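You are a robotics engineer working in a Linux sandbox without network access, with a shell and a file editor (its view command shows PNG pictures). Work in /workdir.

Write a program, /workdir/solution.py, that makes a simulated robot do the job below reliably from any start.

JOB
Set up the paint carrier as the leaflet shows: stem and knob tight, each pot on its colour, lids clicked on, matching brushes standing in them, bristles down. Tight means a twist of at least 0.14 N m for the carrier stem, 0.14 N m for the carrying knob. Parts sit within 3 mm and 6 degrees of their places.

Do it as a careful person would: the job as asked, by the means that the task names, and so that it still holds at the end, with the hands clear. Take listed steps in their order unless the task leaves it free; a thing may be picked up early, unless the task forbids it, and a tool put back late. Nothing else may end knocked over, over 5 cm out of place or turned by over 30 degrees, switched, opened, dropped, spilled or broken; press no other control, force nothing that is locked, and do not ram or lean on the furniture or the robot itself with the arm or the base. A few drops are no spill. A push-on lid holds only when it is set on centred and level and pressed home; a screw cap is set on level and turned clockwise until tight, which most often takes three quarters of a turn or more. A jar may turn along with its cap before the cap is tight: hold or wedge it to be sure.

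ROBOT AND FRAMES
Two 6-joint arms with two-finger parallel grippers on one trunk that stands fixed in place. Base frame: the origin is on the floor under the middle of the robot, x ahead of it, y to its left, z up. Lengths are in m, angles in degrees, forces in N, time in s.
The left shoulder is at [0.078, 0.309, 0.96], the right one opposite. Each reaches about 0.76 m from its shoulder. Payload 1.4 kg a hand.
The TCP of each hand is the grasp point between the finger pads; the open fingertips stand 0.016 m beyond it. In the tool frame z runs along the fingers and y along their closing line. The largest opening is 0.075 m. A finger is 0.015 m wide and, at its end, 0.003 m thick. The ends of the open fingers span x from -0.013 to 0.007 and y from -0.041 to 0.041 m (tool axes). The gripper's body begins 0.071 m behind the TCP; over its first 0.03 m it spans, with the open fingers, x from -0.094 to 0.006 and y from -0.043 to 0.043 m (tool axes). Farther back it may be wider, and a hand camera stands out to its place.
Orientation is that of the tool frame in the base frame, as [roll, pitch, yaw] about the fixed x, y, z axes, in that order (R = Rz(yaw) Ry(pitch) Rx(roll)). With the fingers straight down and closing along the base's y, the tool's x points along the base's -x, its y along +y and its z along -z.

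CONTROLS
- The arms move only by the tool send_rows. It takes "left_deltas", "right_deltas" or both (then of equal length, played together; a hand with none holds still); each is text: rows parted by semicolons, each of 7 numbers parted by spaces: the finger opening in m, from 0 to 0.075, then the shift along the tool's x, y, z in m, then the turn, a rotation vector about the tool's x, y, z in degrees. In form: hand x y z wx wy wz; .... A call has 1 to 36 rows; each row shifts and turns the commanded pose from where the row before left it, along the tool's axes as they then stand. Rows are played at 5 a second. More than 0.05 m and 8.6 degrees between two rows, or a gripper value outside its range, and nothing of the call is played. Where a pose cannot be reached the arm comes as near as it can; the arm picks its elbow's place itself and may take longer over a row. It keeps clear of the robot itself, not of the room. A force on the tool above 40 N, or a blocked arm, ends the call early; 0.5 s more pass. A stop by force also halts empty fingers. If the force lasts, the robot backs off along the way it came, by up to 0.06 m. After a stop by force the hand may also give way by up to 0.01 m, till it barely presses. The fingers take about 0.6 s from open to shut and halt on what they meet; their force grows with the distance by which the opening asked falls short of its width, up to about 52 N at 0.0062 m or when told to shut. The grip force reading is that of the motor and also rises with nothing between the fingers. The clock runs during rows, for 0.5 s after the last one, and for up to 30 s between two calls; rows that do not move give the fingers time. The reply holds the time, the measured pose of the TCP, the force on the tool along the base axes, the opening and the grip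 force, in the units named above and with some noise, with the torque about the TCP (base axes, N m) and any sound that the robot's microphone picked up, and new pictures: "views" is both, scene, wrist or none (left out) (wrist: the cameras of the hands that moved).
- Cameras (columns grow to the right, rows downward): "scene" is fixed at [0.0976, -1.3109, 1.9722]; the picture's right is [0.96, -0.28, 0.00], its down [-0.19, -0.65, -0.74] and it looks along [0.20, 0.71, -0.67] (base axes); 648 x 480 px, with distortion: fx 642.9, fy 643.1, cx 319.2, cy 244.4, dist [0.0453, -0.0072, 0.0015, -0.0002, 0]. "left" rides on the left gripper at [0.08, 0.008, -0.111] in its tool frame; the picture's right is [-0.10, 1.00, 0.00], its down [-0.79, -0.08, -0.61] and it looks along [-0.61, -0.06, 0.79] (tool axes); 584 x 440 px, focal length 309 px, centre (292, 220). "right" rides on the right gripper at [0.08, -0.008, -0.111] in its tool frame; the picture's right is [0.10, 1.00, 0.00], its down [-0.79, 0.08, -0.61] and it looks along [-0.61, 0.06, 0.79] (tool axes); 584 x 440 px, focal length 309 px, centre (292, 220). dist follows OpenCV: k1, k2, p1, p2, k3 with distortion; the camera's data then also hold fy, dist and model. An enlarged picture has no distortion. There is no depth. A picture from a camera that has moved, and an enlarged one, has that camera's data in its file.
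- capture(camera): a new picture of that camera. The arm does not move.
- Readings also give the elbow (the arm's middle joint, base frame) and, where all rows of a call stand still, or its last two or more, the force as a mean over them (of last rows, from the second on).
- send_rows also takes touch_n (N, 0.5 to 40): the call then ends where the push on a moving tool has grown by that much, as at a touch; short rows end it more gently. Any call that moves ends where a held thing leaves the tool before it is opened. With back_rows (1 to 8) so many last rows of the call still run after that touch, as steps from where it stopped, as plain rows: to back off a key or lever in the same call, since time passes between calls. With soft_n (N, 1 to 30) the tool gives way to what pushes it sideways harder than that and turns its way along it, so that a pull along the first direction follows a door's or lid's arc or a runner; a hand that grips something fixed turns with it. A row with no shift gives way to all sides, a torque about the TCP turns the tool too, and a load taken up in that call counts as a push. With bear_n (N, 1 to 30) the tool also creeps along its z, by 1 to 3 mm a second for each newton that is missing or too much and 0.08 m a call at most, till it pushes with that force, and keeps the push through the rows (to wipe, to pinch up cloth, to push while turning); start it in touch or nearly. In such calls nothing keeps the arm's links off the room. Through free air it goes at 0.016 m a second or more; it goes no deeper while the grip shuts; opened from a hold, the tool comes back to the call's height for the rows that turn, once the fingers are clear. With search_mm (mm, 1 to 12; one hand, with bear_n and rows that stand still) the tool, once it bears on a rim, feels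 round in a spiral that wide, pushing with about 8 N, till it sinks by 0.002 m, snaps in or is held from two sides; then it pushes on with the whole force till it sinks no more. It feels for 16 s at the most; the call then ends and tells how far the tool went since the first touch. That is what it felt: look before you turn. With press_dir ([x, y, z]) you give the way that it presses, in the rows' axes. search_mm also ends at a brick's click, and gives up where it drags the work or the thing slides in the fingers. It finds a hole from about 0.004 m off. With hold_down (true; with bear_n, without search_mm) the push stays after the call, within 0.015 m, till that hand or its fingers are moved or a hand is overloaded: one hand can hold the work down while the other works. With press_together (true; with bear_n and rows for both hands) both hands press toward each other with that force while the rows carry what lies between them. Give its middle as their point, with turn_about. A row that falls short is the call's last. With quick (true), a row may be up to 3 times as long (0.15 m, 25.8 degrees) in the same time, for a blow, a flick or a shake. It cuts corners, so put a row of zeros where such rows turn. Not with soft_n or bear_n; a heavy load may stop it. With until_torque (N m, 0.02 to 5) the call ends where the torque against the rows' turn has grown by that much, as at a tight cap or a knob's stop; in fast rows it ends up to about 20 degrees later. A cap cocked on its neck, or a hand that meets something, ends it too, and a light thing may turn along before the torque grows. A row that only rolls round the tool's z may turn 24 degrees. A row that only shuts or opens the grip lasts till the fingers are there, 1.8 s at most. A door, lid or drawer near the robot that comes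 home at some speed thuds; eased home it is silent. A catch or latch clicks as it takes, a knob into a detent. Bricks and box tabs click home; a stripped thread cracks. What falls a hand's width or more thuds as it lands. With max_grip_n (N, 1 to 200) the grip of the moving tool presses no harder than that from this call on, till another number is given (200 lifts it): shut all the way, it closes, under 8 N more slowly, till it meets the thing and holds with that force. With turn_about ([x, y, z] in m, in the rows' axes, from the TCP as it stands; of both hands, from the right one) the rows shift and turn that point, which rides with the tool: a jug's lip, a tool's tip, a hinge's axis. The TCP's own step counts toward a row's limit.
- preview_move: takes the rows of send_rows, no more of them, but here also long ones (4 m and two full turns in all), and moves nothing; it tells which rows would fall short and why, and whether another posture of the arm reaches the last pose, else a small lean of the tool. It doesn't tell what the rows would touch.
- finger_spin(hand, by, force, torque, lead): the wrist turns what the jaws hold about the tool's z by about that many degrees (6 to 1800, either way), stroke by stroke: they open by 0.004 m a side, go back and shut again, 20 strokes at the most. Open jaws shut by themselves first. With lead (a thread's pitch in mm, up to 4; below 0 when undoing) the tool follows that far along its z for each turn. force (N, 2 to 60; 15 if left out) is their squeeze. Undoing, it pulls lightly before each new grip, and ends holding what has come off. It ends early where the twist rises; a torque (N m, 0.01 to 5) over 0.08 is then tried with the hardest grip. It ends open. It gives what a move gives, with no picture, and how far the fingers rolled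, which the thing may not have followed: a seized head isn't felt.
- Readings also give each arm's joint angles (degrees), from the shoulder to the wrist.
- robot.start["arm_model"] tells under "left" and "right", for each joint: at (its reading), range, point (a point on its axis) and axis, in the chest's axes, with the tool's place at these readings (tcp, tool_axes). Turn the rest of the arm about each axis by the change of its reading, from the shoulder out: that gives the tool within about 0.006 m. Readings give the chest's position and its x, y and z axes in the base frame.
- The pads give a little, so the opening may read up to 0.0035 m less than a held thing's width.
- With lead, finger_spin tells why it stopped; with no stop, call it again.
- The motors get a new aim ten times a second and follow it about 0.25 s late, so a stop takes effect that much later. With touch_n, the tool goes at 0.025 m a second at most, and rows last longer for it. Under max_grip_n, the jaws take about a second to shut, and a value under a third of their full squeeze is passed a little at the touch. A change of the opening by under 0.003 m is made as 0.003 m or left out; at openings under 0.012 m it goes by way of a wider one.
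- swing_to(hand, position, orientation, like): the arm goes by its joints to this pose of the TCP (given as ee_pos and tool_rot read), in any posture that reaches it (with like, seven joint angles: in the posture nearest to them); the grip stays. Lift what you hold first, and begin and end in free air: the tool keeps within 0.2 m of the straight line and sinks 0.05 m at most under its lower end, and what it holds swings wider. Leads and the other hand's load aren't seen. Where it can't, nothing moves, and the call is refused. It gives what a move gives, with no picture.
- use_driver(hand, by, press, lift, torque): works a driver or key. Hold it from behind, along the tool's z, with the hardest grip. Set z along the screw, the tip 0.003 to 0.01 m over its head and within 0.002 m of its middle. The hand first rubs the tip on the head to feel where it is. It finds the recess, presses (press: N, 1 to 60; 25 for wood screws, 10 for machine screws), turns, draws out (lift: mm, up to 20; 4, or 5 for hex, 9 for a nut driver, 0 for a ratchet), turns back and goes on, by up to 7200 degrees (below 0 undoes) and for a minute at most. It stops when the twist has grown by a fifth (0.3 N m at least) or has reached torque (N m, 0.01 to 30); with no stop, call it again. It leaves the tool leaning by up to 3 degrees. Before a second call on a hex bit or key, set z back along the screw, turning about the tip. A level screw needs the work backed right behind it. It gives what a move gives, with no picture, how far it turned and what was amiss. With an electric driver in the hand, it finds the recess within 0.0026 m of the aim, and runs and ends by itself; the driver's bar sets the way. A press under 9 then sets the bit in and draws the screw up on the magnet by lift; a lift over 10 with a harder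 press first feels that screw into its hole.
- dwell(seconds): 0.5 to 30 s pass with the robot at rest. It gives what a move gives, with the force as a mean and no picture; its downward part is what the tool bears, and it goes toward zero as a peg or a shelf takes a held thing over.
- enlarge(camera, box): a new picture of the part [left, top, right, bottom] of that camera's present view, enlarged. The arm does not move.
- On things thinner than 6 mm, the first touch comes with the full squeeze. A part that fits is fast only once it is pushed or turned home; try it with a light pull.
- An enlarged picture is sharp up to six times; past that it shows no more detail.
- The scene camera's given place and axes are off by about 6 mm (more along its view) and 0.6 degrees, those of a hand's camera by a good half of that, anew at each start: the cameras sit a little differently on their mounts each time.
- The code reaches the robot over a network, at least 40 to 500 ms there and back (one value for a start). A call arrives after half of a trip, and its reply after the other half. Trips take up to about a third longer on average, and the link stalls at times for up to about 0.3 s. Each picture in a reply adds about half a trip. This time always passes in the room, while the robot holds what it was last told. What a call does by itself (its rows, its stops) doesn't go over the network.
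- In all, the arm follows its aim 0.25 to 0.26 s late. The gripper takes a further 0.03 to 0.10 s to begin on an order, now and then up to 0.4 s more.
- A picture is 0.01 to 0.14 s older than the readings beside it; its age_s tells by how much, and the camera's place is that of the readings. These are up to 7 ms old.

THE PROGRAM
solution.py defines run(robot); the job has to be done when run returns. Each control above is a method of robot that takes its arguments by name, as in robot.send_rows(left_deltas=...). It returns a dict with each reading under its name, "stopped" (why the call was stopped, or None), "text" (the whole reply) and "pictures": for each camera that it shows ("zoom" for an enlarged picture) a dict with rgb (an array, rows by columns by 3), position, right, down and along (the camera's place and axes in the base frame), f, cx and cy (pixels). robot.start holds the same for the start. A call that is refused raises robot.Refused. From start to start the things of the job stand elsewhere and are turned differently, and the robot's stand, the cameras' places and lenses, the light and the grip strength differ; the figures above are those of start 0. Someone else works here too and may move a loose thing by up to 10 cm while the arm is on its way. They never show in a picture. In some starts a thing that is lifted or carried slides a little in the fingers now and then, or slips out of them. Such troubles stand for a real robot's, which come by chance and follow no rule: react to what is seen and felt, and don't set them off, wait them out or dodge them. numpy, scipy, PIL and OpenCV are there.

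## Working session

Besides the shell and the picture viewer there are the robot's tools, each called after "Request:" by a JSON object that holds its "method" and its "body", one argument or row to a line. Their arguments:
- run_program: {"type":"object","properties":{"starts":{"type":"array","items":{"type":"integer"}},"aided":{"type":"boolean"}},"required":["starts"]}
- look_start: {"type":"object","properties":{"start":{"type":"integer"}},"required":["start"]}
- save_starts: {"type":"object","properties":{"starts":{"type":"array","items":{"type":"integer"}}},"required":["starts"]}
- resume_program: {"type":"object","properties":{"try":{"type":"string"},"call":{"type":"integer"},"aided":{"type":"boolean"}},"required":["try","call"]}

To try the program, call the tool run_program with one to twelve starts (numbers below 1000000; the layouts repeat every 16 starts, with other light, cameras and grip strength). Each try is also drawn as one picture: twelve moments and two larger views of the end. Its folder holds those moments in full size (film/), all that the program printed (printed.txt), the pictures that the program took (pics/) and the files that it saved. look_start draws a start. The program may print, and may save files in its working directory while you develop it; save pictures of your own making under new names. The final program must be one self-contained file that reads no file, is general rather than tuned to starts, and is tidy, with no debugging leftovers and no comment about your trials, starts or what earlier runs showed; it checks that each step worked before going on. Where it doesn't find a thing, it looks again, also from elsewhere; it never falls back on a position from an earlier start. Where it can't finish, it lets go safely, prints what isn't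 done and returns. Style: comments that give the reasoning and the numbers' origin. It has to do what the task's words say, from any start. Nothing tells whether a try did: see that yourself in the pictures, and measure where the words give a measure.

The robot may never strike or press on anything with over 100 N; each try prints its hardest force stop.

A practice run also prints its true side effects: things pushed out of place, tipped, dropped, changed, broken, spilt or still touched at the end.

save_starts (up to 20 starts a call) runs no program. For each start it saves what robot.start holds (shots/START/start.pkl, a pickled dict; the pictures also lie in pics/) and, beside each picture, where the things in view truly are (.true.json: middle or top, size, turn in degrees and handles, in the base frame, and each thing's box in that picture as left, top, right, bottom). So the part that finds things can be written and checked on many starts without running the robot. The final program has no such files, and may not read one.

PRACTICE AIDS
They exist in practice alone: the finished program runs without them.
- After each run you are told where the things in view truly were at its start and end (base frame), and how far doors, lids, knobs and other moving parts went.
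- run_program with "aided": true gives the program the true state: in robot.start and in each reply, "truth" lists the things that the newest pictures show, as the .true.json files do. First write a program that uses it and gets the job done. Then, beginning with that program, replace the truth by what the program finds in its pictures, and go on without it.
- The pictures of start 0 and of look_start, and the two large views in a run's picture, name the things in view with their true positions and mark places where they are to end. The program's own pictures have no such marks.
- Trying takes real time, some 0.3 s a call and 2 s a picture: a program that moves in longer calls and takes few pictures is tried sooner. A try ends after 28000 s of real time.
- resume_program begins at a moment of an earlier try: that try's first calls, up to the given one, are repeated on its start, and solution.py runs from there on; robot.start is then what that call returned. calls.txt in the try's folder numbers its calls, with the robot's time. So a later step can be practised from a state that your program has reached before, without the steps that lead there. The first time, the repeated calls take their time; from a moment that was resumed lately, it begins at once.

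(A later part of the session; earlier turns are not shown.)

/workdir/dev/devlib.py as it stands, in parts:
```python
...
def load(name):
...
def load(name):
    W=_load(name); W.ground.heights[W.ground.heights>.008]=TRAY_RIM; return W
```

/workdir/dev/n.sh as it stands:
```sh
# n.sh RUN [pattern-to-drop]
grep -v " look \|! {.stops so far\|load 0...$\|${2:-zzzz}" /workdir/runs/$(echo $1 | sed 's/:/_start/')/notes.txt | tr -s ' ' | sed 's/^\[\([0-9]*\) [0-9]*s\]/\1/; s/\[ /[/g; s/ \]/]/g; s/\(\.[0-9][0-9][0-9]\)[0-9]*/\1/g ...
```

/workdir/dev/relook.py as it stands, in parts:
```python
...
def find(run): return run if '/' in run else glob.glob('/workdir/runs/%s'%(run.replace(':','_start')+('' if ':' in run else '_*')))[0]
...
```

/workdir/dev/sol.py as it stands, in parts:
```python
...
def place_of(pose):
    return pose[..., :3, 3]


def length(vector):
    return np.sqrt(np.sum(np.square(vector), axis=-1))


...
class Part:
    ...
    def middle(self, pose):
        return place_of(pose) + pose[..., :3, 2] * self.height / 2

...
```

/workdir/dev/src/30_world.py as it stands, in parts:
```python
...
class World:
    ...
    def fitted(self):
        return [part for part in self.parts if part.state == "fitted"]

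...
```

Request:
{"method": "run_program", "body": {
  "starts": [200,201,202,203,204,205,206,207,208,209,210,211]
}}

```text
start 200: the program ran to its end; ended at 1898 s after 1063 calls; force stops 0; side effects: none; picture: runs/043_start200/film.png
truly, at the start (base frame, m): carrier base middle [0.271, -0.015, 0.761], turned 16.0 degrees; red pot middle [0.422, 0.41, 0.771], turned -86.0 degrees; red stubby brush middle [0.401, -0.262, 0.756], turned -90.0 degrees; yellow pot middle [0.329, 0.232, 0.771], turned -86.0 degrees; yellow stubby brush middle [0.401, -0.358, 0.756], turned -90.0 degrees; green pot middle [0.571, 0.264, 0.767], turned -136.0 degrees; green stubby brush middle [0.401, -0.214, 0.756], turned -90.0 degrees; blue pot middle [0.317, 0.403, 0.771], turned -86.0 degrees; blue stubby brush middle [0.401, -0.31, 0.756], turned -90.0 degrees; purple pot middle [0.553, 0.359, 0.767], turned 120.0 degrees; purple stubby brush middle [0.401, -0.406, 0.756], turned -90.0 degrees; funnel lid middle [0.213, 0.396, 0.752], turned 94.0 degrees; funnel lid middle [0.218, 0.311, 0.752], turned 94.0 degrees; funnel lid middle [0.224, 0.225, 0.752], turned 94.0 degrees; funnel lid middle [0.24, -0.224, 0.752], turned 90.0 degrees; funnel lid middle [0.23, -0.305, 0.752], turned 166.0 degrees
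truly, at the end (base frame, m): carrier base middle [0.27, -0.016, 0.761], turned -101.0 degrees; red pot middle [0.203, -0.004, 0.779], turned 114.0 degrees; red stubby brush middle [0.201, -0.003, 0.824], turned 31.0 degrees; yellow pot middle [0.238, -0.076, 0.779], turned 123.0 degrees; yellow stubby brush middle [0.238, -0.077, 0.824], turned 79.0 degrees; green pot middle [0.316, -0.066, 0.779], turned 143.0 degrees; green stubby brush middle [0.316, -0.066, 0.824], turned 159.0 degrees; blue pot middle [0.331, 0.013, 0.779], turned -135.0 degrees; blue stubby brush middle [0.331, 0.013, 0.824], turned -141.0 degrees; purple pot middle [0.262, 0.051, 0.779], turned -176.0 degrees; purple stubby brush middle [0.261, 0.051, 0.824], turned 37.0 degrees; funnel lid middle [0.238, -0.076, 0.801], turned -10.0 degrees; funnel lid middle [0.262, 0.051, 0.801], turned 163.0 degrees; funnel lid middle [0.203, -0.004, 0.801], turned -97.0 degrees; funnel lid middle [0.331, 0.013, 0.801], turned 97.0 degrees; funnel lid middle [0.316, -0.066, 0.801], turned 145.0 degrees
Setback: the base is not seen where it was
Setback: the lid is not seen where it was
Setback: no grip takes the lid from where it lies to its place
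Setback: no grip takes the lid from where it lies to its place
The carrier is set up.

start 201: the program ran to its end; ended at 1574 s after 960 calls; force stops 0; side effects: none; picture: runs/043_start201/film.png
truly, at the start (base frame, m): carrier base middle [0.472, 0.01, 0.761], turned -79.0 degrees; red pot middle [0.561, 0.381, 0.771], turned 160.0 degrees; red stubby brush middle [0.545, -0.255, 0.756], turned -86.0 degrees; yellow pot middle [0.478, 0.221, 0.771], turned -92.0 degrees; yellow stubby brush middle [0.552, -0.351, 0.756], turned -86.0 degrees; green pot middle [0.7, 0.312, 0.767], turned 50.0 degrees; green stubby brush middle [0.542, -0.208, 0.756], turned -86.0 degrees; blue pot middle [0.484, 0.393, 0.771], turned -92.0 degrees; blue stubby brush middle [0.549, -0.303, 0.756], turned -86.0 degrees; purple pot middle [0.56, 0.207, 0.771], turned -7.0 degrees; purple stubby brush middle [0.556, -0.399, 0.756], turned -86.0 degrees; funnel lid middle [0.379, 0.397, 0.752], turned 88.0 degrees; funnel lid middle [0.376, 0.311, 0.752], turned 88.0 degrees; funnel lid middle [0.373, 0.225, 0.752], turned 88.0 degrees; funnel lid middle [0.382, -0.229, 0.752], turned 94.0 degrees; funnel lid middle [0.364, -0.32, 0.752], turned -53.0 degrees
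truly, at the end (base frame, m): carrier base middle [0.467, 0.018, 0.761], turned -77.0 degrees; red pot middle [0.401, 0.004, 0.779], turned 126.0 degrees; red stubby brush middle [0.401, 0.003, 0.824], turned 62.0 degrees; yellow pot middle [0.46, -0.049, 0.779], turned -145.0 degrees; yellow stubby brush middle [0.46, -0.049, 0.824], turned -167.0 degrees; green pot middle [0.529, -0.009, 0.779], turned 158.0 degrees; green stubby brush middle [0.528, -0.009, 0.824], turned -178.0 degrees; blue pot middle [0.512, 0.069, 0.779], turned -74.0 degrees; blue stubby brush middle [0.511, 0.069, 0.824], turned -58.0 degrees; purple pot middle [0.433, 0.077, 0.779], turned -68.0 degrees; purple stubby brush middle [0.433, 0.076, 0.824], turned 73.0 degrees; funnel lid middle [0.529, -0.009, 0.801], turned 93.0 degrees; funnel lid middle [0.46, -0.049, 0.801], turned 179.0 degrees; funnel lid middle [0.401, 0.004, 0.801], turned -101.0 degrees; funnel lid middle [0.433, 0.077, 0.801], turned -107.0 degrees; funnel lid middle [0.512, 0.069, 0.801], turned 156.0 degrees
Setback: no grip takes the lid from where it lies to its place
Setback: no grip takes the lid from where it lies to its place
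Setback: the right hand has no room or reach for this grip on the green brush
Setback: the green brush is not seen where it was
The carrier is set up.

start 202: the program ran to its end; ended at 1727 s after 950 calls; force stops 0; side effects: none; picture: runs/043_start202/film.png
truly, at the start (base frame, m): carrier base middle [0.489, -0.061, 0.761], turned -176.0 degrees; red pot middle [0.599, 0.336, 0.771], turned -90.0 degrees; red stubby brush middle [0.564, -0.318, 0.756], turned -98.0 degrees; yellow pot middle [0.494, 0.165, 0.771], turned -90.0 degrees; yellow stubby brush middle [0.551, -0.413, 0.756], turned -98.0 degrees; green pot middle [0.554, 0.257, 0.771], turned 24.0 degrees; green stubby brush middle [0.571, -0.271, 0.756], turned -98.0 degrees; blue pot middle [0.494, 0.337, 0.771], turned -90.0 degrees; blue stubby brush middle [0.558, -0.366, 0.756], turned -98.0 degrees; purple pot middle [0.609, 0.179, 0.771], turned -78.0 degrees; purple stubby brush middle [0.545, -0.461, 0.756], turned -98.0 degrees; funnel lid middle [0.389, 0.337, 0.752], turned 90.0 degrees; funnel lid middle [0.389, 0.251, 0.752], turned 90.0 degrees; funnel lid middle [0.389, 0.165, 0.752], turned 90.0 degrees; funnel lid middle [0.41, -0.259, 0.752], turned 82.0 degrees; funnel lid middle [0.376, -0.345, 0.752], turned 96.0 degrees
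truly, at the end (base frame, m): carrier base middle [0.479, -0.049, 0.761], turned 68.0 degrees; red pot middle [0.541, -0.075, 0.779], turned 65.0 degrees; red stubby brush middle [0.542, -0.076, 0.824], turned -172.0 degrees; yellow pot middle [0.523, 0.003, 0.779], turned -180.0 degrees; yellow stubby brush middle [0.523, 0.003, 0.824], turned -2.0 degrees; green pot middle [0.443, 0.009, 0.779], turned -60.0 degrees; green stubby brush middle [0.444, 0.01, 0.824], turned -13.0 degrees; blue pot middle [0.413, -0.065, 0.779], turned 153.0 degrees; blue stubby brush middle [0.413, -0.064, 0.824], turned 129.0 degrees; purple pot middle [0.474, -0.117, 0.779], turned 27.0 degrees; purple stubby brush middle [0.474, -0.116, 0.824], turned 128.0 degrees; funnel lid middle [0.413, -0.065, 0.801], turned 97.0 degrees; funnel lid middle [0.474, -0.117, 0.801], turned -171.0 degrees; funnel lid middle [0.443, 0.009, 0.801], turned 51.0 degrees; funnel lid middle [0.541, -0.075, 0.801], turned -131.0 degrees; funnel lid middle [0.523, 0.003, 0.801], turned -171.0 degrees
The carrier is set up.

start 203: the program ran to its end; ended at 1709 s after 976 calls; force stops 0; side effects: none; picture: runs/043_start203/film.png
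truly, at the start (base frame, m): carrier base middle [0.498, -0.008, 0.761], turned -105.0 degrees; red pot middle [0.558, 0.402, 0.771], turned 105.0 degrees; red stubby brush middle [0.554, -0.254, 0.756], turned -88.0 degrees; yellow pot middle [0.493, 0.231, 0.771], turned -89.0 degrees; yellow stubby brush middle [0.557, -0.35, 0.756], turned -88.0 degrees; green pot middle [0.562, 0.286, 0.771], turned -159.0 degrees; green stubby brush middle [0.552, -0.207, 0.756], turned -88.0 degrees; blue pot middle [0.489, 0.403, 0.771], turned -89.0 degrees; blue stubby brush middle [0.555, -0.302, 0.756], turned -88.0 degrees; purple pot middle [0.566, 0.21, 0.771], turned 14.0 degrees; purple stubby brush middle [0.559, -0.398, 0.756], turned -88.0 degrees; funnel lid middle [0.384, 0.4, 0.752], turned 91.0 degrees; funnel lid middle [0.386, 0.314, 0.752], turned 91.0 degrees; funnel lid middle [0.388, 0.228, 0.752], turned 91.0 degrees; funnel lid middle [0.391, -0.222, 0.752], turned 92.0 degrees; funnel lid middle [0.394, -0.308, 0.752], turned 92.0 degrees
truly, at the end (base frame, m): carrier base middle [0.494, 0.038, 0.761], turned 92.0 degrees; red pot middle [0.562, 0.041, 0.779], turned -75.0 degrees; red stubby brush middle [0.562, 0.04, 0.824], turned -107.0 degrees; yellow pot middle [0.513, 0.104, 0.779], turned 121.0 degrees; yellow stubby brush middle [0.513, 0.104, 0.824], turned 22.0 degrees; green pot middle [0.437, 0.076, 0.779], turned 163.0 degrees; green stubby brush middle [0.437, 0.076, 0.824], turned 12.0 degrees; blue pot middle [0.44, -0.003, 0.779], turned -107.0 degrees; blue stubby brush middle [0.441, -0.003, 0.824], turned 112.0 degrees; purple pot middle [0.516, -0.026, 0.779], turned -46.0 degrees; purple stubby brush middle [0.516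, -0.025, 0.824], turned -168.0 degrees; funnel lid middle [0.562, 0.041, 0.801], turned -103.0 degrees; funnel lid middle [0.513, 0.104, 0.801], turned -14.0 degrees; funnel lid middle [0.437, 0.076, 0.801], turned 64.0 degrees; funnel lid middle [0.516, -0.026, 0.801], turned 141.0 degrees; funnel lid middle [0.44, -0.003, 0.801], turned 134.0 degrees
The carrier is set up.

start 204: the program ran to its end; ended at 1617 s after 1092 calls; force stops 0; side effects: none; picture: runs/043_start204/film.png
truly, at the start (base frame, m): carrier base middle [0.513, -0.118, 0.761], turned 18.0 degrees; red pot middle [0.563, 0.273, 0.771], turned -158.0 degrees; red stubby brush middle [0.558, -0.375, 0.756], turned -93.0 degrees; yellow pot middle [0.483, 0.098, 0.771], turned -91.0 degrees; yellow stubby brush middle [0.553, -0.471, 0.756], turned -93.0 degrees; green pot middle [0.559, 0.127, 0.771], turned 38.0 degrees; green stubby brush middle [0.561, -0.327, 0.756], turned -93.0 degrees; blue pot middle [0.485, 0.27, 0.771], turned -91.0 degrees; blue stubby brush middle [0.555, -0.423, 0.756], turned -93.0 degrees; purple pot middle [0.709, 0.206, 0.767], turned 53.0 degrees; purple stubby brush middle [0.55, -0.519, 0.756], turned -93.0 degrees; funnel lid middle [0.38, 0.272, 0.752], turned 89.0 degrees; funnel lid middle [0.379, 0.186, 0.752], turned 89.0 degrees; funnel lid middle [0.378, 0.1, 0.752], turned 89.0 degrees; funnel lid middle [0.399, -0.328, 0.752], turned 87.0 degrees; funnel lid middle [0.425, -0.429, 0.752], turned -166.0 degrees
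truly, at the end (base frame, m): carrier base middle [0.503, -0.117, 0.761], turned 138.0 degrees; red pot middle [0.549, -0.067, 0.779], turned 63.0 degrees; red stubby brush middle [0.549, -0.066, 0.824], turned 7.0 degrees; yellow pot middle [0.469, -0.058, 0.779], turned 174.0 degrees; yellow stubby brush middle [0.469, -0.058, 0.824], turned 8.0 degrees; green pot middle [0.436, -0.131, 0.779], turned 66.0 degrees; green stubby brush middle [0.435, -0.131, 0.824], turned 146.0 degrees; blue pot middle [0.495, -0.184, 0.779], turned -13.0 degrees; blue stubby brush middle [0.495, -0.184, 0.824], turned 138.0 degrees; purple pot middle [0.565, -0.145, 0.779], turned 162.0 degrees; purple stubby brush middle [0.564, -0.145, 0.824], turned 179.0 degrees; funnel lid middle [0.565, -0.145, 0.801], turned -89.0 degrees; funnel lid middle [0.549, -0.067, 0.801], turned -59.0 degrees; funnel lid middle [0.495, -0.184, 0.801], turned -23.0 degrees; funnel lid middle [0.469, -0.058, 0.801], turned 34.0 degrees; funnel lid middle [0.436, -0.131, 0.801], turned -2.0 degrees
Setback: the left hand has no room or reach for this grip on the lid
The carrier is set up.

start 205: the program ran to its end; ended at 1605 s after 873 calls; force stops 0; side effects: none; picture: runs/043_start205/film.png
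truly, at the start (base frame, m): carrier base middle [0.398, -0.038, 0.761], turned -94.0 degrees; red pot middle [0.591, 0.38, 0.767], turned 136.0 degrees; red stubby brush middle [0.462, -0.264, 0.756], turned -87.0 degrees; yellow pot middle [0.375, 0.216, 0.771], turned -89.0 degrees; yellow stubby brush middle [0.466, -0.36, 0.756], turned -87.0 degrees; green pot middle [0.488, 0.303, 0.771], turned 46.0 degrees; green stubby brush middle [0.459, -0.216, 0.756], turned -87.0 degrees; blue pot middle [0.371, 0.388, 0.771], turned -89.0 degrees; blue stubby brush middle [0.464, -0.312, 0.756], turned -87.0 degrees; purple pot middle [0.48, 0.218, 0.771], turned -89.0 degrees; purple stubby brush middle [0.469, -0.408, 0.756], turned -87.0 degrees; funnel lid middle [0.266, 0.385, 0.752], turned 91.0 degrees; funnel lid middle [0.268, 0.299, 0.752], turned 91.0 degrees; funnel lid middle [0.27, 0.213, 0.752], turned 91.0 degrees; funnel lid middle [0.299, -0.234, 0.752], turned 93.0 degrees; funnel lid middle [0.272, -0.315, 0.752], turned -150.0 degrees
truly, at the end (base frame, m): carrier base middle [0.395, -0.037, 0.761], turned 110.0 degrees; red pot middle [0.46, -0.014, 0.779], turned -21.0 degrees; red stubby brush middle [0.46, -0.014, 0.824], turned 0.0 degrees; yellow pot middle [0.393, 0.031, 0.779], turned 9.0 degrees; yellow stubby brush middle [0.394, 0.031, 0.824], turned 60.0 degrees; green pot middle [0.33, -0.018, 0.779], turned -119.0 degrees; green stubby brush middle [0.331, -0.018, 0.824], turned 138.0 degrees; blue pot middle [0.357, -0.093, 0.779], turned 102.0 degrees; blue stubby brush middle [0.357, -0.093, 0.824], turned 140.0 degrees; purple pot middle [0.437, -0.091, 0.779], turned 174.0 degrees; purple stubby brush middle [0.438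, -0.091, 0.824], turned 140.0 degrees; funnel lid middle [0.33, -0.018, 0.801], turned -130.0 degrees; funnel lid middle [0.393, 0.031, 0.801], turned 55.0 degrees; funnel lid middle [0.46, -0.014, 0.801], turned -19.0 degrees; funnel lid middle [0.437, -0.091, 0.801], turned 42.0 degrees; funnel lid middle [0.357, -0.093, 0.801], turned 116.0 degrees
The carrier is set up.

start 206: the program ran to its end; ended at 1577 s after 865 calls; force stops 0; side effects: none; picture: runs/043_start206/film.png
truly, at the start (base frame, m): carrier base middle [0.367, -0.168, 0.761], turned -77.0 degrees; red pot middle [0.482, 0.241, 0.771], turned 39.0 degrees; red stubby brush middle [0.466, -0.407, 0.756], turned -91.0 degrees; yellow pot middle [0.378, 0.045, 0.771], turned -87.0 degrees; yellow stubby brush middle [0.464, -0.503, 0.756], turned -91.0 degrees; green pot middle [0.478, 0.046, 0.771], turned 45.0 degrees; green stubby brush middle [0.466, -0.359, 0.756], turned -91.0 degrees; blue pot middle [0.368, 0.217, 0.771], turned -87.0 degrees; blue stubby brush middle [0.465, -0.455, 0.756], turned -91.0 degrees; purple pot middle [0.616, 0.191, 0.767], turned -95.0 degrees; purple stubby brush middle [0.464, -0.551, 0.756], turned -91.0 degrees; funnel lid middle [0.263, 0.211, 0.752], turned 93.0 degrees; funnel lid middle [0.268, 0.125, 0.752], turned 93.0 degrees; funnel lid middle [0.273, 0.039, 0.752], turned 93.0 degrees; funnel lid middle [0.305, -0.367, 0.752], turned 89.0 degrees; funnel lid middle [0.277, -0.447, 0.752], turned -1.0 degrees
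truly, at the end (base frame, m): carrier base middle [0.364, -0.171, 0.761], turned -137.0 degrees; red pot middle [0.318, -0.121, 0.779], turned 7.0 degrees; red stubby brush middle [0.318, -0.12, 0.824], turned 34.0 degrees; yellow pot middle [0.302, -0.2, 0.779], turned 156.0 degrees; yellow stubby brush middle [0.302, -0.199, 0.824], turned -176.0 degrees; green pot middle [0.373, -0.238, 0.779], turned 166.0 degrees; green stubby brush middle [0.373, -0.239, 0.824], turned -176.0 degrees; blue pot middle [0.431, -0.184, 0.779], turned 112.0 degrees; blue stubby brush middle [0.431, -0.185, 0.824], turned -176.0 degrees; purple pot middle [0.397, -0.111, 0.779], turned 145.0 degrees; purple stubby brush middle [0.397, -0.11, 0.824], turned 43.0 degrees; funnel lid middle [0.318, -0.121, 0.801], turned 98.0 degrees; funnel lid middle [0.373, -0.238, 0.801], turned -18.0 degrees; funnel lid middle [0.302, -0.2, 0.801], turned 60.0 degrees; funnel lid middle [0.397, -0.111, 0.801], turned 143.0 degrees; funnel lid middle [0.431, -0.184, 0.801], turned -3.0 degrees
The carrier is set up.

start 207: the program ran to its end; ended at 1344 s after 879 calls; force stops 0; side effects: none; picture: runs/043_start207/film.png
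truly, at the start (base frame, m): carrier base middle [0.426, -0.151, 0.761], turned -88.0 degrees; red pot middle [0.545, 0.226, 0.771], turned -90.0 degrees; red stubby brush middle [0.518, -0.411, 0.756], turned -95.0 degrees; yellow pot middle [0.44, 0.054, 0.771], turned -90.0 degrees; yellow stubby brush middle [0.51, -0.507, 0.756], turned -95.0 degrees; green pot middle [0.712, 0.177, 0.767], turned 43.0 degrees; green stubby brush middle [0.522, -0.363, 0.756], turned -95.0 degrees; blue pot middle [0.44, 0.226, 0.771], turned -90.0 degrees; blue stubby brush middle [0.514, -0.459, 0.756], turned -95.0 degrees; purple pot middle [0.55, 0.102, 0.771], turned 67.0 degrees; purple stubby brush middle [0.506, -0.555, 0.756], turned -95.0 degrees; funnel lid middle [0.335, 0.226, 0.752], turned 90.0 degrees; funnel lid middle [0.335, 0.14, 0.752], turned 90.0 degrees; funnel lid middle [0.335, 0.054, 0.752], turned 90.0 degrees; funnel lid middle [0.361, -0.36, 0.752], turned 85.0 degrees; funnel lid middle [0.354, -0.446, 0.752], turned 85.0 degrees
truly, at the end (base frame, m): carrier base middle [0.423, -0.151, 0.761], turned -147.0 degrees; red pot middle [0.386, -0.094, 0.779], turned -133.0 degrees; red stubby brush middle [0.385, -0.094, 0.824], turned -16.0 degrees; yellow pot middle [0.358, -0.168, 0.779], turned 77.0 degrees; yellow stubby brush middle [0.358, -0.168, 0.824], turned 123.0 degrees; green pot middle [0.42, -0.218, 0.779], turned -91.0 degrees; green stubby brush middle [0.421, -0.218, 0.824], turned 124.0 degrees; blue pot middle [0.487, -0.175, 0.779], turned 114.0 degrees; blue stubby brush middle [0.487, -0.174, 0.824], turned -176.0 degrees; purple pot middle [0.465, -0.098, 0.779], turned -43.0 degrees; purple stubby brush middle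 [0.465, -0.099, 0.824], turned -16.0 degrees; funnel lid middle [0.465, -0.098, 0.801], turned -15.0 degrees; funnel lid middle [0.386, -0.094, 0.801], turned -12.0 degrees; funnel lid middle [0.487, -0.175, 0.801], turned -24.0 degrees; funnel lid middle [0.42, -0.218, 0.801], turned 40.0 degrees; funnel lid middle [0.358, -0.168, 0.801], turned 123.0 degrees
The carrier is set up.

start 208: the program ran to its end; ended at 1573 s after 954 calls; force stops 0; side effects: none; picture: runs/043_start208/film.png
truly, at the start (base frame, m): carrier base middle [0.454, -0.054, 0.761], turned -156.0 degrees; red pot middle [0.629, 0.321, 0.771], turned 7.0 degrees; red stubby brush middle [0.546, -0.308, 0.756], turned -91.0 degrees; yellow pot middle [0.494, 0.157, 0.771], turned -90.0 degrees; yellow stubby brush middle [0.545, -0.404, 0.756], turned -91.0 degrees; green pot middle [0.599, 0.243, 0.771], turned -90.0 degrees; green stubby brush middle [0.547, -0.26, 0.756], turned -91.0 degrees; blue pot middle [0.494, 0.329, 0.771], turned -90.0 degrees; blue stubby brush middle [0.546, -0.356, 0.756], turned -91.0 degrees; purple pot middle [0.599, 0.157, 0.771], turned -90.0 degrees; purple stubby brush middle [0.544, -0.452, 0.756], turned -91.0 degrees; funnel lid middle [0.389, 0.329, 0.752], turned 90.0 degrees; funnel lid middle [0.389, 0.243, 0.752], turned 90.0 degrees; funnel lid middle [0.389, 0.157, 0.752], turned 90.0 degrees; funnel lid middle [0.386, -0.267, 0.752], turned 89.0 degrees; funnel lid middle [0.425, -0.367, 0.752], turned -161.0 degrees
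truly, at the end (base frame, m): carrier base middle [0.445, -0.043, 0.761], turned -75.0 degrees; red pot middle [0.38, -0.061, 0.779], turned 21.0 degrees; red stubby brush middle [0.379, -0.061, 0.824], turned 166.0 degrees; yellow pot middle [0.442, -0.11, 0.779], turned -118.0 degrees; yellow stubby brush middle [0.443, -0.11, 0.824], turned 156.0 degrees; green pot middle [0.509, -0.066, 0.779], turned 81.0 degrees; green stubby brush middle [0.509, -0.066, 0.824], turned -165.0 degrees; blue pot middle [0.488, 0.01, 0.779], turned -71.0 degrees; blue stubby brush middle [0.488, 0.01, 0.824], turned 15.0 degrees; purple pot middle [0.408, 0.014, 0.779], turned -101.0 degrees; purple stubby brush middle [0.408, 0.013, 0.824], turned 15.0 degrees; funnel lid middle [0.442, -0.11, 0.801], turned 173.0 degrees; funnel lid middle [0.509, -0.066, 0.801], turned -107.0 degrees; funnel lid middle [0.38, -0.061, 0.801], turned 37.0 degrees; funnel lid middle [0.488, 0.01, 0.801], turned -43.0 degrees; funnel lid middle [0.408, 0.014, 0.801], turned 33.0 degrees
The carrier is set up.

start 209: the program ran to its end; ended at 1390 s after 874 calls; force stops 0; side effects: none; picture: runs/043_start209/film.png
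truly, at the start (base frame, m): carrier base middle [0.414, -0.109, 0.761], turned 129.0 degrees; red pot middle [0.56, 0.34, 0.771], turned 179.0 degrees; red stubby brush middle [0.501, -0.362, 0.756], turned -90.0 degrees; yellow pot middle [0.433, 0.142, 0.771], turned -88.0 degrees; yellow stubby brush middle [0.501, -0.458, 0.756], turned -90.0 degrees; green pot middle [0.497, 0.234, 0.771], turned 29.0 degrees; green stubby brush middle [0.501, -0.314, 0.756], turned -90.0 degrees; blue pot middle [0.427, 0.314, 0.771], turned -88.0 degrees; blue stubby brush middle [0.501, -0.41, 0.756], turned -90.0 degrees; purple pot middle [0.513, 0.125, 0.771], turned -12.0 degrees; purple stubby brush middle [0.501, -0.506, 0.756], turned -90.0 degrees; funnel lid middle [0.322, 0.31, 0.752], turned 92.0 degrees; funnel lid middle [0.325, 0.224, 0.752], turned 92.0 degrees; funnel lid middle [0.328, 0.138, 0.752], turned 92.0 degrees; funnel lid middle [0.34, -0.324, 0.752], turned 90.0 degrees; funnel lid middle [0.34, -0.41, 0.752], turned 90.0 degrees
truly, at the end (base frame, m): carrier base middle [0.411, -0.105, 0.761], turned -7.0 degrees; red pot middle [0.402, -0.173, 0.779], turned -48.0 degrees; red stubby brush middle [0.402, -0.172, 0.824], turned 123.0 degrees; yellow pot middle [0.472, -0.135, 0.779], turned 91.0 degrees; yellow stubby brush middle [0.472, -0.134, 0.824], turned -177.0 degrees; green pot middle [0.458, -0.056, 0.779], turned 120.0 degrees; green stubby brush middle [0.457, -0.056, 0.824], turned -7.0 degrees; blue pot middle [0.378, -0.046, 0.779], turned 85.0 degrees; blue stubby brush middle [0.377, -0.046, 0.824], turned -17.0 degrees; purple pot middle [0.344, -0.118, 0.779], turned -79.0 degrees; purple stubby brush middle [0.344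, -0.118, 0.824], turned 133.0 degrees; funnel lid middle [0.378, -0.046, 0.801], turned 32.0 degrees; funnel lid middle [0.458, -0.056, 0.801], turned -22.0 degrees; funnel lid middle [0.344, -0.118, 0.801], turned 37.0 degrees; funnel lid middle [0.472, -0.135, 0.801], turned 102.0 degrees; funnel lid middle [0.402, -0.173, 0.801], turned 59.0 degrees
The carrier is set up.

start 210: the program ran to its end; ended at 1687 s after 951 calls; force stops 0; side effects: none; picture: runs/043_start210/film.png
truly, at the start (base frame, m): carrier base middle [0.471, -0.069, 0.761], turned -83.0 degrees; red pot middle [0.545, 0.326, 0.771], turned -90.0 degrees; red stubby brush middle [0.509, -0.311, 0.756], turned -87.0 degrees; yellow pot middle [0.44, 0.154, 0.771], turned -90.0 degrees; yellow stubby brush middle [0.515, -0.406, 0.756], turned -87.0 degrees; green pot middle [0.645, 0.169, 0.767], turned -123.0 degrees; green stubby brush middle [0.507, -0.263, 0.756], turned -87.0 degrees; blue pot middle [0.44, 0.326, 0.771], turned -90.0 degrees; blue stubby brush middle [0.512, -0.359, 0.756], turned -87.0 degrees; purple pot middle [0.661, 0.26, 0.767], turned 161.0 degrees; purple stubby brush middle [0.518, -0.454, 0.756], turned -87.0 degrees; funnel lid middle [0.335, 0.326, 0.752], turned 90.0 degrees; funnel lid middle [0.335, 0.24, 0.752], turned 90.0 degrees; funnel lid middle [0.335, 0.154, 0.752], turned 90.0 degrees; funnel lid middle [0.346, -0.282, 0.752], turned 93.0 degrees; funnel lid middle [0.351, -0.368, 0.752], turned 93.0 degrees
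truly, at the end (base frame, m): carrier base middle [0.471, -0.068, 0.761], turned -141.0 degrees; red pot middle [0.428, -0.015, 0.779], turned -157.0 degrees; red stubby brush middle [0.427, -0.016, 0.824], turned -10.0 degrees; yellow pot middle [0.408, -0.093, 0.779], turned -135.0 degrees; yellow stubby brush middle [0.408, -0.093, 0.824], turned 130.0 degrees; green pot middle [0.475, -0.136, 0.779], turned 107.0 degrees; green stubby brush middle [0.475, -0.137, 0.824], turned 129.0 degrees; blue pot middle [0.537, -0.086, 0.779], turned 115.0 degrees; blue stubby brush middle [0.537, -0.086, 0.824], turned -170.0 degrees; purple pot middle [0.508, -0.011, 0.779], turned 50.0 degrees; purple stubby brush middle [0.507, -0.011, 0.824], turned 0.0 degrees; funnel lid middle [0.508, -0.011, 0.801], turned -42.0 degrees; funnel lid middle [0.428, -0.015, 0.801], turned 37.0 degrees; funnel lid middle [0.537, -0.086, 0.801], turned -40.0 degrees; funnel lid middle [0.408, -0.093, 0.801], turned 102.0 degrees; funnel lid middle [0.475, -0.136, 0.801], turned 82.0 degrees
The carrier is set up.

start 211: the program ran to its end; ended at 1717 s after 990 calls; force stops 0; side effects: none; picture: runs/043_start211/film.png
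truly, at the start (base frame, m): carrier base middle [0.483, -0.004, 0.761], turned -98.0 degrees; red pot middle [0.599, 0.399, 0.771], turned -124.0 degrees; red stubby brush middle [0.565, -0.281, 0.756], turned -97.0 degrees; yellow pot middle [0.478, 0.213, 0.771], turned -87.0 degrees; yellow stubby brush middle [0.553, -0.376, 0.756], turned -97.0 degrees; green pot middle [0.705, 0.302, 0.767], turned 53.0 degrees; green stubby brush middle [0.571, -0.233, 0.756], turned -97.0 degrees; blue pot middle [0.469, 0.385, 0.771], turned -87.0 degrees; blue stubby brush middle [0.559, -0.329, 0.756], turned -97.0 degrees; purple pot middle [0.593, 0.195, 0.771], turned 79.0 degrees; purple stubby brush middle [0.547, -0.424, 0.756], turned -97.0 degrees; funnel lid middle [0.364, 0.379, 0.752], turned 93.0 degrees; funnel lid middle [0.369, 0.293, 0.752], turned 93.0 degrees; funnel lid middle [0.373, 0.207, 0.752], turned 93.0 degrees; funnel lid middle [0.41, -0.223, 0.752], turned 83.0 degrees; funnel lid middle [0.411, -0.304, 0.752], turned 65.0 degrees
truly, at the end (base frame, m): carrier base middle [0.492, 0.018, 0.761], turned -152.0 degrees; red pot middle [0.459, 0.078, 0.779], turned 168.0 degrees; red stubby brush middle [0.458, 0.078, 0.824], turned 99.0 degrees; yellow pot middle [0.425, 0.005, 0.779], turned -106.0 degrees; yellow stubby brush middle [0.425, 0.005, 0.824], turned 89.0 degrees; green pot middle [0.483, -0.05, 0.779], turned 141.0 degrees; green stubby brush middle [0.483, -0.051, 0.824], turned -172.0 degrees; blue pot middle [0.553, -0.012, 0.779], turned -90.0 degrees; blue stubby brush middle [0.552, -0.012, 0.824], turned -172.0 degrees; purple pot middle [0.539, 0.068, 0.779], turned -43.0 degrees; purple stubby brush middle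 [0.539, 0.068, 0.824], turned -33.0 degrees; funnel lid middle [0.459, 0.078, 0.801], turned -120.0 degrees; funnel lid middle [0.483, -0.05, 0.801], turned 178.0 degrees; funnel lid middle [0.425, 0.005, 0.801], turned -88.0 degrees; funnel lid middle [0.539, 0.068, 0.801], turned -76.0 degrees; funnel lid middle [0.553, -0.012, 0.801], turned -131.0 degrees
The carrier is set up.
```

```bash
cd /workdir; for s in 200 201 204; do echo == $s; sh dev/n.sh 043:$s 'lower\|push\|line_up' | grep -B1 -A1 "SETBACK\|examine" | cut -c1-125; done; cat > dev/basemoves.py <<'E'
import sys; sys.path.insert(0,'/workdir/dev')
from relook import *
for r in sys.argv[1:]:
    last=None; out=[]
    for f in sorted(glob.glob(find(r)+'/s/*.pkl')):
        W=load(f)
        if W.base.pose is None: continue
        p=place_of(W.base.pose)
        if last is not None and length(p-last)>.006: out.append('%d(%d):%.0f'%(int(f[-8:-4]),len(W.fitted()),length(p-last)/MM))
        last=p
    print(r,*out)
E
python3 dev/basemoves.py 043:203 043:211 043:202 043:200
```

```text
== 200
294 gauge knob [-1.02 -0.15 8.29] 0.3 1.00
297 SETBACK the base is not seen where it was
307 swing left 160.0 10.000 0.19
--
621 MOVE 6.6 lid left 0 lean -12 turn 0.0 None
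626 SETBACK the lid is not seen where it was
631 MOVE 3.0 lid left 4 lean 10 turn 0.0 None
--
743 gauge lid [0.01 -0.33 -1.19] 0.2 0.95
743 SETBACK no grip takes the lid from where it lies to its place
744 SETBACK no grip takes the lid from where it lies to its place
747 MOVE 27.6 lid left 1 lean -25 turn 100.0 None
== 201
673 gauge lid [-2.09 -1.22 -0.68] 0.5 0.86
673 SETBACK no grip takes the lid from where it lies to its place
674 SETBACK no grip takes the lid from where it lies to its place
677 MOVE 17.9 lid right 4 lean 0 turn 100.0 None
--
897 MOVE 13.9 green brush right None lean 100 turn 0.0 [0.47 -0.39 0.01]
901 SETBACK the right hand has no room or reach for this grip on the green brush
902 MOVE 7.5 green brush right 2 lean -55 turn 0.0 None
905 SETBACK the green brush is not seen where it was
908 MOVE 10.8 green brush right 2 lean -55 turn 0.0 None
== 204
739 held [0.03 -0.92 -0.19 -0.95 0.12 0.5] 0.053
739 SETBACK the left hand has no room or reach for this grip on the lid
754 MOVE 2.9 lid right 0 lean 30 turn 0.0 None
043:203 450(5):15 694(11):15 879(15):9 923(16):7
043:211 462(5):11 736(11):6
043:202
043:200 294(2):7
```

```bash
cd /workdir; cat dev/why.py; python3 dev/why.py 043:200 743 lid; python3 dev/why.py 043:201 673 lid; python3 dev/why.py 043:201 897 "green brush"; ls runs/043_start200/w | awk '$1+0>743' | head -1;  ls runs/043_start201/w | awk '$1+0>673' | head -1; ls runs/043_start201/w | awk '$1+0>897' | head -4
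```

```text
# why.py RUN state partname: why no grip
import sys; sys.path.insert(0,'/workdir/dev')
from devlib import *
from relook import find
W=load(find(sys.argv[1])+'/s/%04d.pkl'%int(sys.argv[2])); part=[p for p in W.parts if str(p)==sys.argv[3] and p not in W.sought][0]; H=HANDLING[part.kind]
print(part,part.state,part.middle(part.pose),part.pose[:3,2],'ground',W.ground.height(part.middle(part.pose)))
for arm in W.arms:
    poses=part.pose@ROUND_THE_AXIS@H.grips[:,None]; j=arm.joints_at(poses); room=np.minimum(joint_room(j),joint_room(arm.joints_at(raised(poses,.03)))); ok=(room>JOINT_SPARE)&(np.abs(poses[...,2,1])<.35)
    out=[]
    for g in range(len(H.grips)):
        if ok[g].any():
            t,gr=Obstacles(arm,[part]+W.arms).gaps(j[g][ok[g]],opening_for(part)); i=np.argmax(np.minimum(t-.002,gr+.001))
            if t[i]>-.012: out.append('%d:%.0f/%.0f'%(round(H.leans[g]/DEG),t[i]/MM,gr[i]/MM))
    print(' ',arm.side,*out)
t=time.time()
try: m=next_move(W,[part]); print(' ',round(m.cost,1),m.part,m.arm.side,round(HANDLING[m.part.kind].leans[m.grip]/DEG),m.turn,None if m.relay is None else (m.part.middle(m.relay),m.relay[:3,2]),'%.0fs'%(time.time()-t))
except Setback as e: print(e)
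0747.pkl
0677.pkl
0900.pkl
0904.pkl
0908.pkl
0910.pklTraceback (most recent call last):
  File "/workdir/dev/why.py", line 5, in <module>
    W=load(find(sys.argv[1])+'/s/%04d.pkl'%int(sys.argv[2])); part=[p for p in W.parts if str(p)==sys.argv[3] and p not in W.sought][0]; H=HANDLING[part.kind]
                                                                   ~~~~~~~~~~~~~~~~~~~~~~~~~~~~~~~~~~~~~~~~~~~~~~~~~~~~~~~~~~~~~~~~~^^^
IndexError: list index out of range
Traceback (most recent call last):
  File "/workdir/dev/why.py", line 5, in <module>
    W=load(find(sys.argv[1])+'/s/%04d.pkl'%int(sys.argv[2])); part=[p for p in W.parts if str(p)==sys.argv[3] and p not in W.sought][0]; H=HANDLING[part.kind]
                                                                   ~~~~~~~~~~~~~~~~~~~~~~~~~~~~~~~~~~~~~~~~~~~~~~~~~~~~~~~~~~~~~~~~~^^^
IndexError: list index out of range
Traceback (most recent call last):
  File "/workdir/dev/why.py", line 5, in <module>
    W=load(find(sys.argv[1])+'/s/%04d.pkl'%int(sys.argv[2])); part=[p for p in W.parts if str(p)==sys.argv[3] and p not in W.sought][0]; H=HANDLING[part.kind]
                                                                   ~~~~~~~~~~~~~~~~~~~~~~~~~~~~~~~~~~~~~~~~~~~~~~~~~~~~~~~~~~~~~~~~~^^^
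IndexError: list index out of range
```

```bash
cd /workdir; sed -i "s/ and p not in W.sought\]/ and p.state=='loose']/; s/Obstacles(arm,\[part\]+W.arms)/Obstacles(arm,[part]+W.arms,highest_ground(W,part,part.pose))/" dev/why.py; python3 dev/why.py 043:200 743 lid; python3 dev/why.py 043:201 673 lid; python3 dev/why.py 043:201 897 "green brush"; python3 dev/relook.py 043:200 747 297 625 043:201 677 900 904
```

```text
lid loose [0.21 0.39 0.01] [-0.  0.  1.] ground 0.013
  right
  left 0:-12/3 -25:8/-2 -12:0/1 -38:-4/-5 -38:4/-2
no grip takes the lid from where it lies to its place
lid loose [ 0.39 -0.25  0.01] [-0. -0.  1.] ground 0.004
  right 0:25/-2 10:24/-3 20:23/-4 30:20/-4 40:17/-4 -25:9/-4 -12:19/-3 50:7/-5 38:14/-9 38:20/-3 50:3/-9 50:9/-3 -38:-5/-9 -38:1/-3
  left 40:17/-4 50:7/-5 38:14/-9 38:20/-3 50:3/-9 50:9/-3
no grip takes the lid from where it lies to its place
green brush loose [ 0.52 -0.21  0.02] [1.   0.08 0.  ] ground 0.004
  right 100:12/9 100:1/9 125:16/7 125:1/7
  left
  13.9 green brush right 100 0.0 (array([ 0.47, -0.32,  0.01]), array([0., 1., 0.])) 7s
747 ['lid'] miss []
297 ['lid', 'yellow pot', 'red brush', 'green brush'] miss ['base']
625 ['lid', 'lid'] miss ['lid']
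677 ['lid', 'green brush', 'base', 'blue brush', 'yellow brush', 'purple brush'] miss []
900 ['green brush'] miss []
904 [] miss ['green brush']
```

View /workdir/dev/m.png

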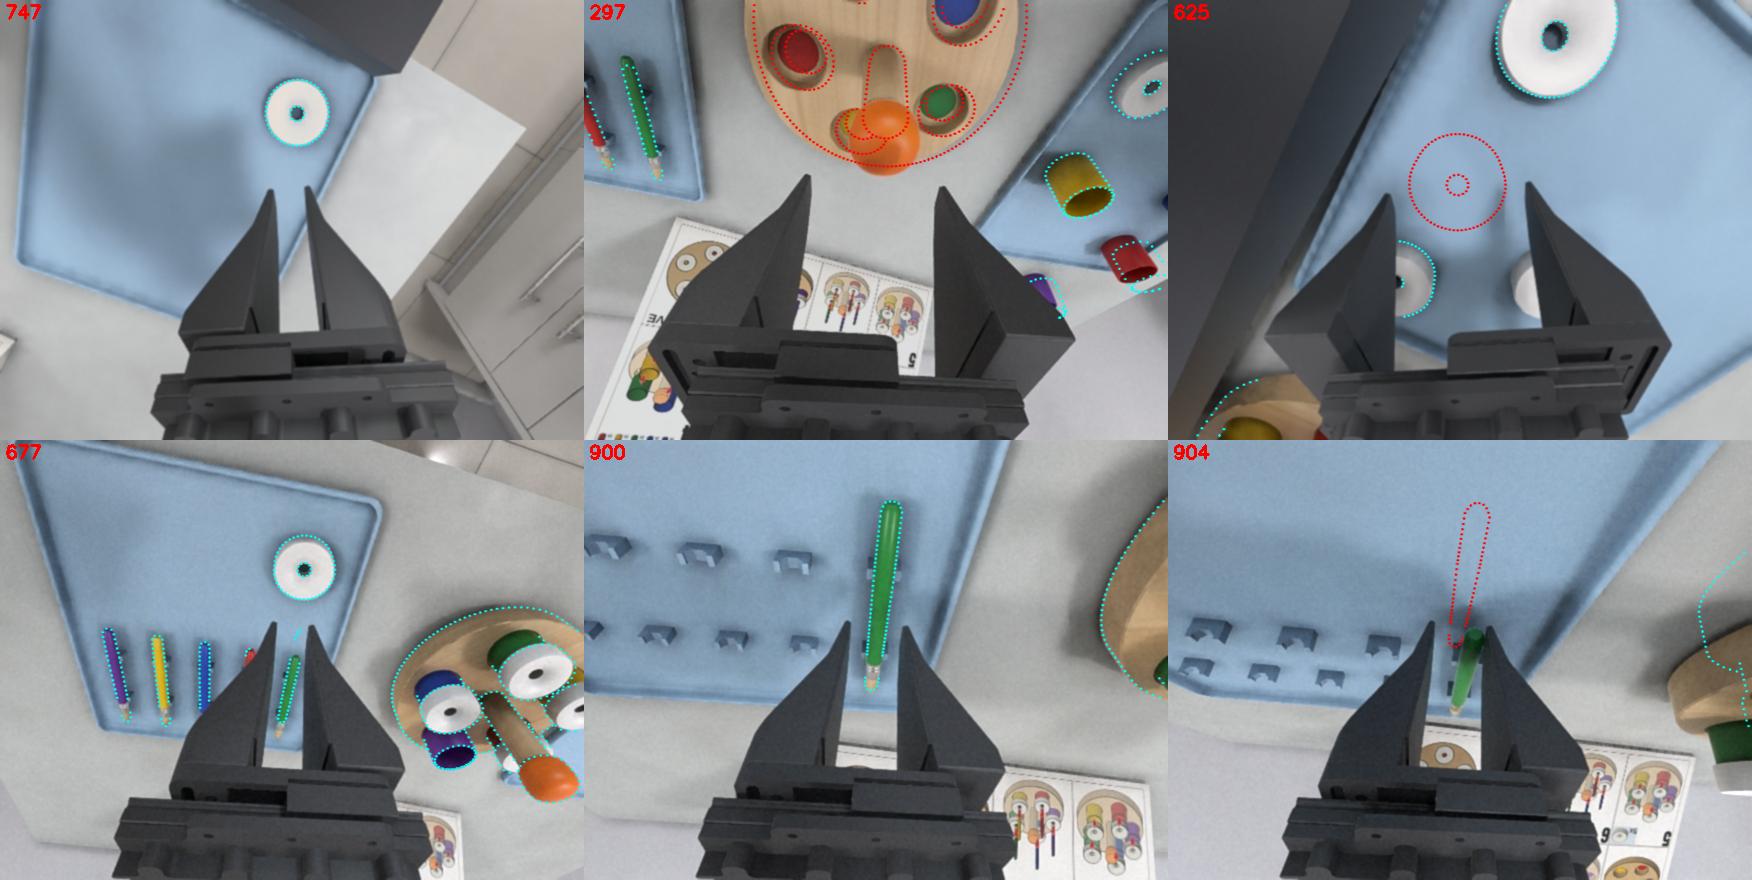

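```bash
cd /workdir; cat > dev/drift.py <<'E'
import sys; sys.path.insert(0,'/workdir/dev')
from relook import *
np.set_printoptions(precision=0)
for r in sys.argv[1:]:
    fs=sorted(glob.glob(find(r)+'/s/*.pkl')); W0=load(fs[1]); out=[]
    for f in fs[2:]:
        W=load(f); d=[p.middle(p.pose)-q.middle(q.pose) for p,q in zip(W.parts[1:],W0.parts[1:]) if p.state=='loose' and p.kind=='brush']
        if d: out.append((int(f[-8:-4]),np.median(d,axis=0)/MM))
    print(r,*['%d%s'%o for o in out[3::7]+out[-1:]],'max %.0f'%max(length(o[1]) for o in out))
E
python3 dev/drift.py $(for s in 200 201 202 203 204 205 206 207 208 209 210 211; do echo 043:$s; done) | tr -d '.' | tr -s ' '
```

```text
043:200 297[14 -5 -3] 548[ 6 9 -4] 743[ 7 11 -4] 926[ 7 12 -4] 1010[ 7 12 -4] max 15
043:201 326[-1 -0 1] 564[-1 1 1] 757[1 1 1] 906[31 5 -2] 908[30 5 -2] max 31
043:202 310[-1 0 1] 498[-1 -0 1] 777[-1 -1 1] 886[-1 -1 1] max 2
043:203 313[ 0 -0 1] 557[-0 -0 1] 835[-0 -1 1] 923[ 1 -2 -0] max 3
043:204 366[-0 -0 1] 641[-0 -0 1] 923[-1 -2 1] 1027[-0 -3 0] max 3
043:205 302[ 1 -0 1] 518[0 0 1] 767[-0 -0 1] 818[0 0 1] max 1
043:206 290[ 0 -1 1] 503[-0 0 2] 775[ 0 -0 2] 803[1 0 1] max 2
043:207 303[-0 -1 1] 542[1 1 1] 781[0 1 1] 825[1 1 1] max 2
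043:208 296[ 0 -0 1] 562[ 1 -0 0] 818[ 1 -0 0] 902[ 0 -0 1] max 1
043:209 294[ 0 -0 0] 522[ 1 -0 0] 781[ 0 -0 0] 821[ 0 -0 -0] max 1
043:210 303[ 0 -1 1] 567[ 0 -1 1] 832[ 0 -1 1] 880[ 1 -1 1] max 2
043:211 348[-1 -0 1] 585[-1 -1 1] 851[-1 -1 1] 930[-1 -2 1] max 2
```

```bash
cd /workdir; cat > dev/jumps.py <<'E'
# jumps of loose parts' beliefs from look to look
import sys; sys.path.insert(0,'/workdir/dev')
from relook import *
np.set_printoptions(precision=0)
for r in sys.argv[2:]:
    W0=None; out=[]
    for f in sorted(glob.glob(find(r)+'/w/*.pkl')):
        W=load(f)
        if W0 is not None and W0.surveyed:
            d={str(p):length(p.middle(p.pose)-q.middle(q.pose))/MM for p,q in zip(W.parts,W0.parts) if p.state==q.state=='loose'}
            big={k:v for k,v in d.items() if v>float(sys.argv[1]) and k!='base'}
            if big: out.append('%d:%s'%(n,'%d parts %.0f'%(len(big),max(big.values())) if len(big)>2 else ','.join('%s %.0f'%kv for kv in big.items())))
        W0,n=W,int(f[-8:-4])
    print(r,'; '.join(out))
E
python3 dev/jumps.py 3 $(for s in 200 201 202 203 204 205 206 207 208 209 210 211; do echo 043:$s; done)
```

```text
043:200 104:knob 5,red brush 4; 184:knob 4; 191:purple brush 31; 201:yellow pot 35; 203:yellow pot 4; 209:3 parts 29; 215:red brush 16,purple brush 29; 217:3 parts 48; 221:red brush 15,green brush 12; 227:green pot 23; 230:3 parts 20; 236:yellow pot 11; 240:yellow pot 18; 248:green brush 16; 254:4 parts 18; 256:red brush 38,purple brush 44; 258:purple brush 26; 260:3 parts 38; 262:4 parts 36; 264:5 parts 21; 266:green brush 4,blue brush 3; 268:green brush 55; 271:yellow pot 20,blue brush 63; 273:yellow pot 24; 297:4 parts 27; 299:yellow pot 13; 302:3 parts 20; 309:yellow pot 4,green brush 4; 396:yellow pot 4; 428:green pot 11; 719:blue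 brush 3
043:201 84:lid 4; 372:purple pot 59; 515:lid 9; 518:lid 37; 526:lid 7; 612:lid 19; 616:lid 3; 677:lid 20; 900:green brush 33
043:202 90:lid 16; 426:lid 10; 482:lid 11; 502:lid 19
043:203 169:knob 73
043:204 
043:205 
043:206 
043:207 371:red pot 60
043:208 487:lid 79
043:209 561:lid 85
043:210 172:knob 58; 426:green pot 14; 459:green pot 14
043:211 
```

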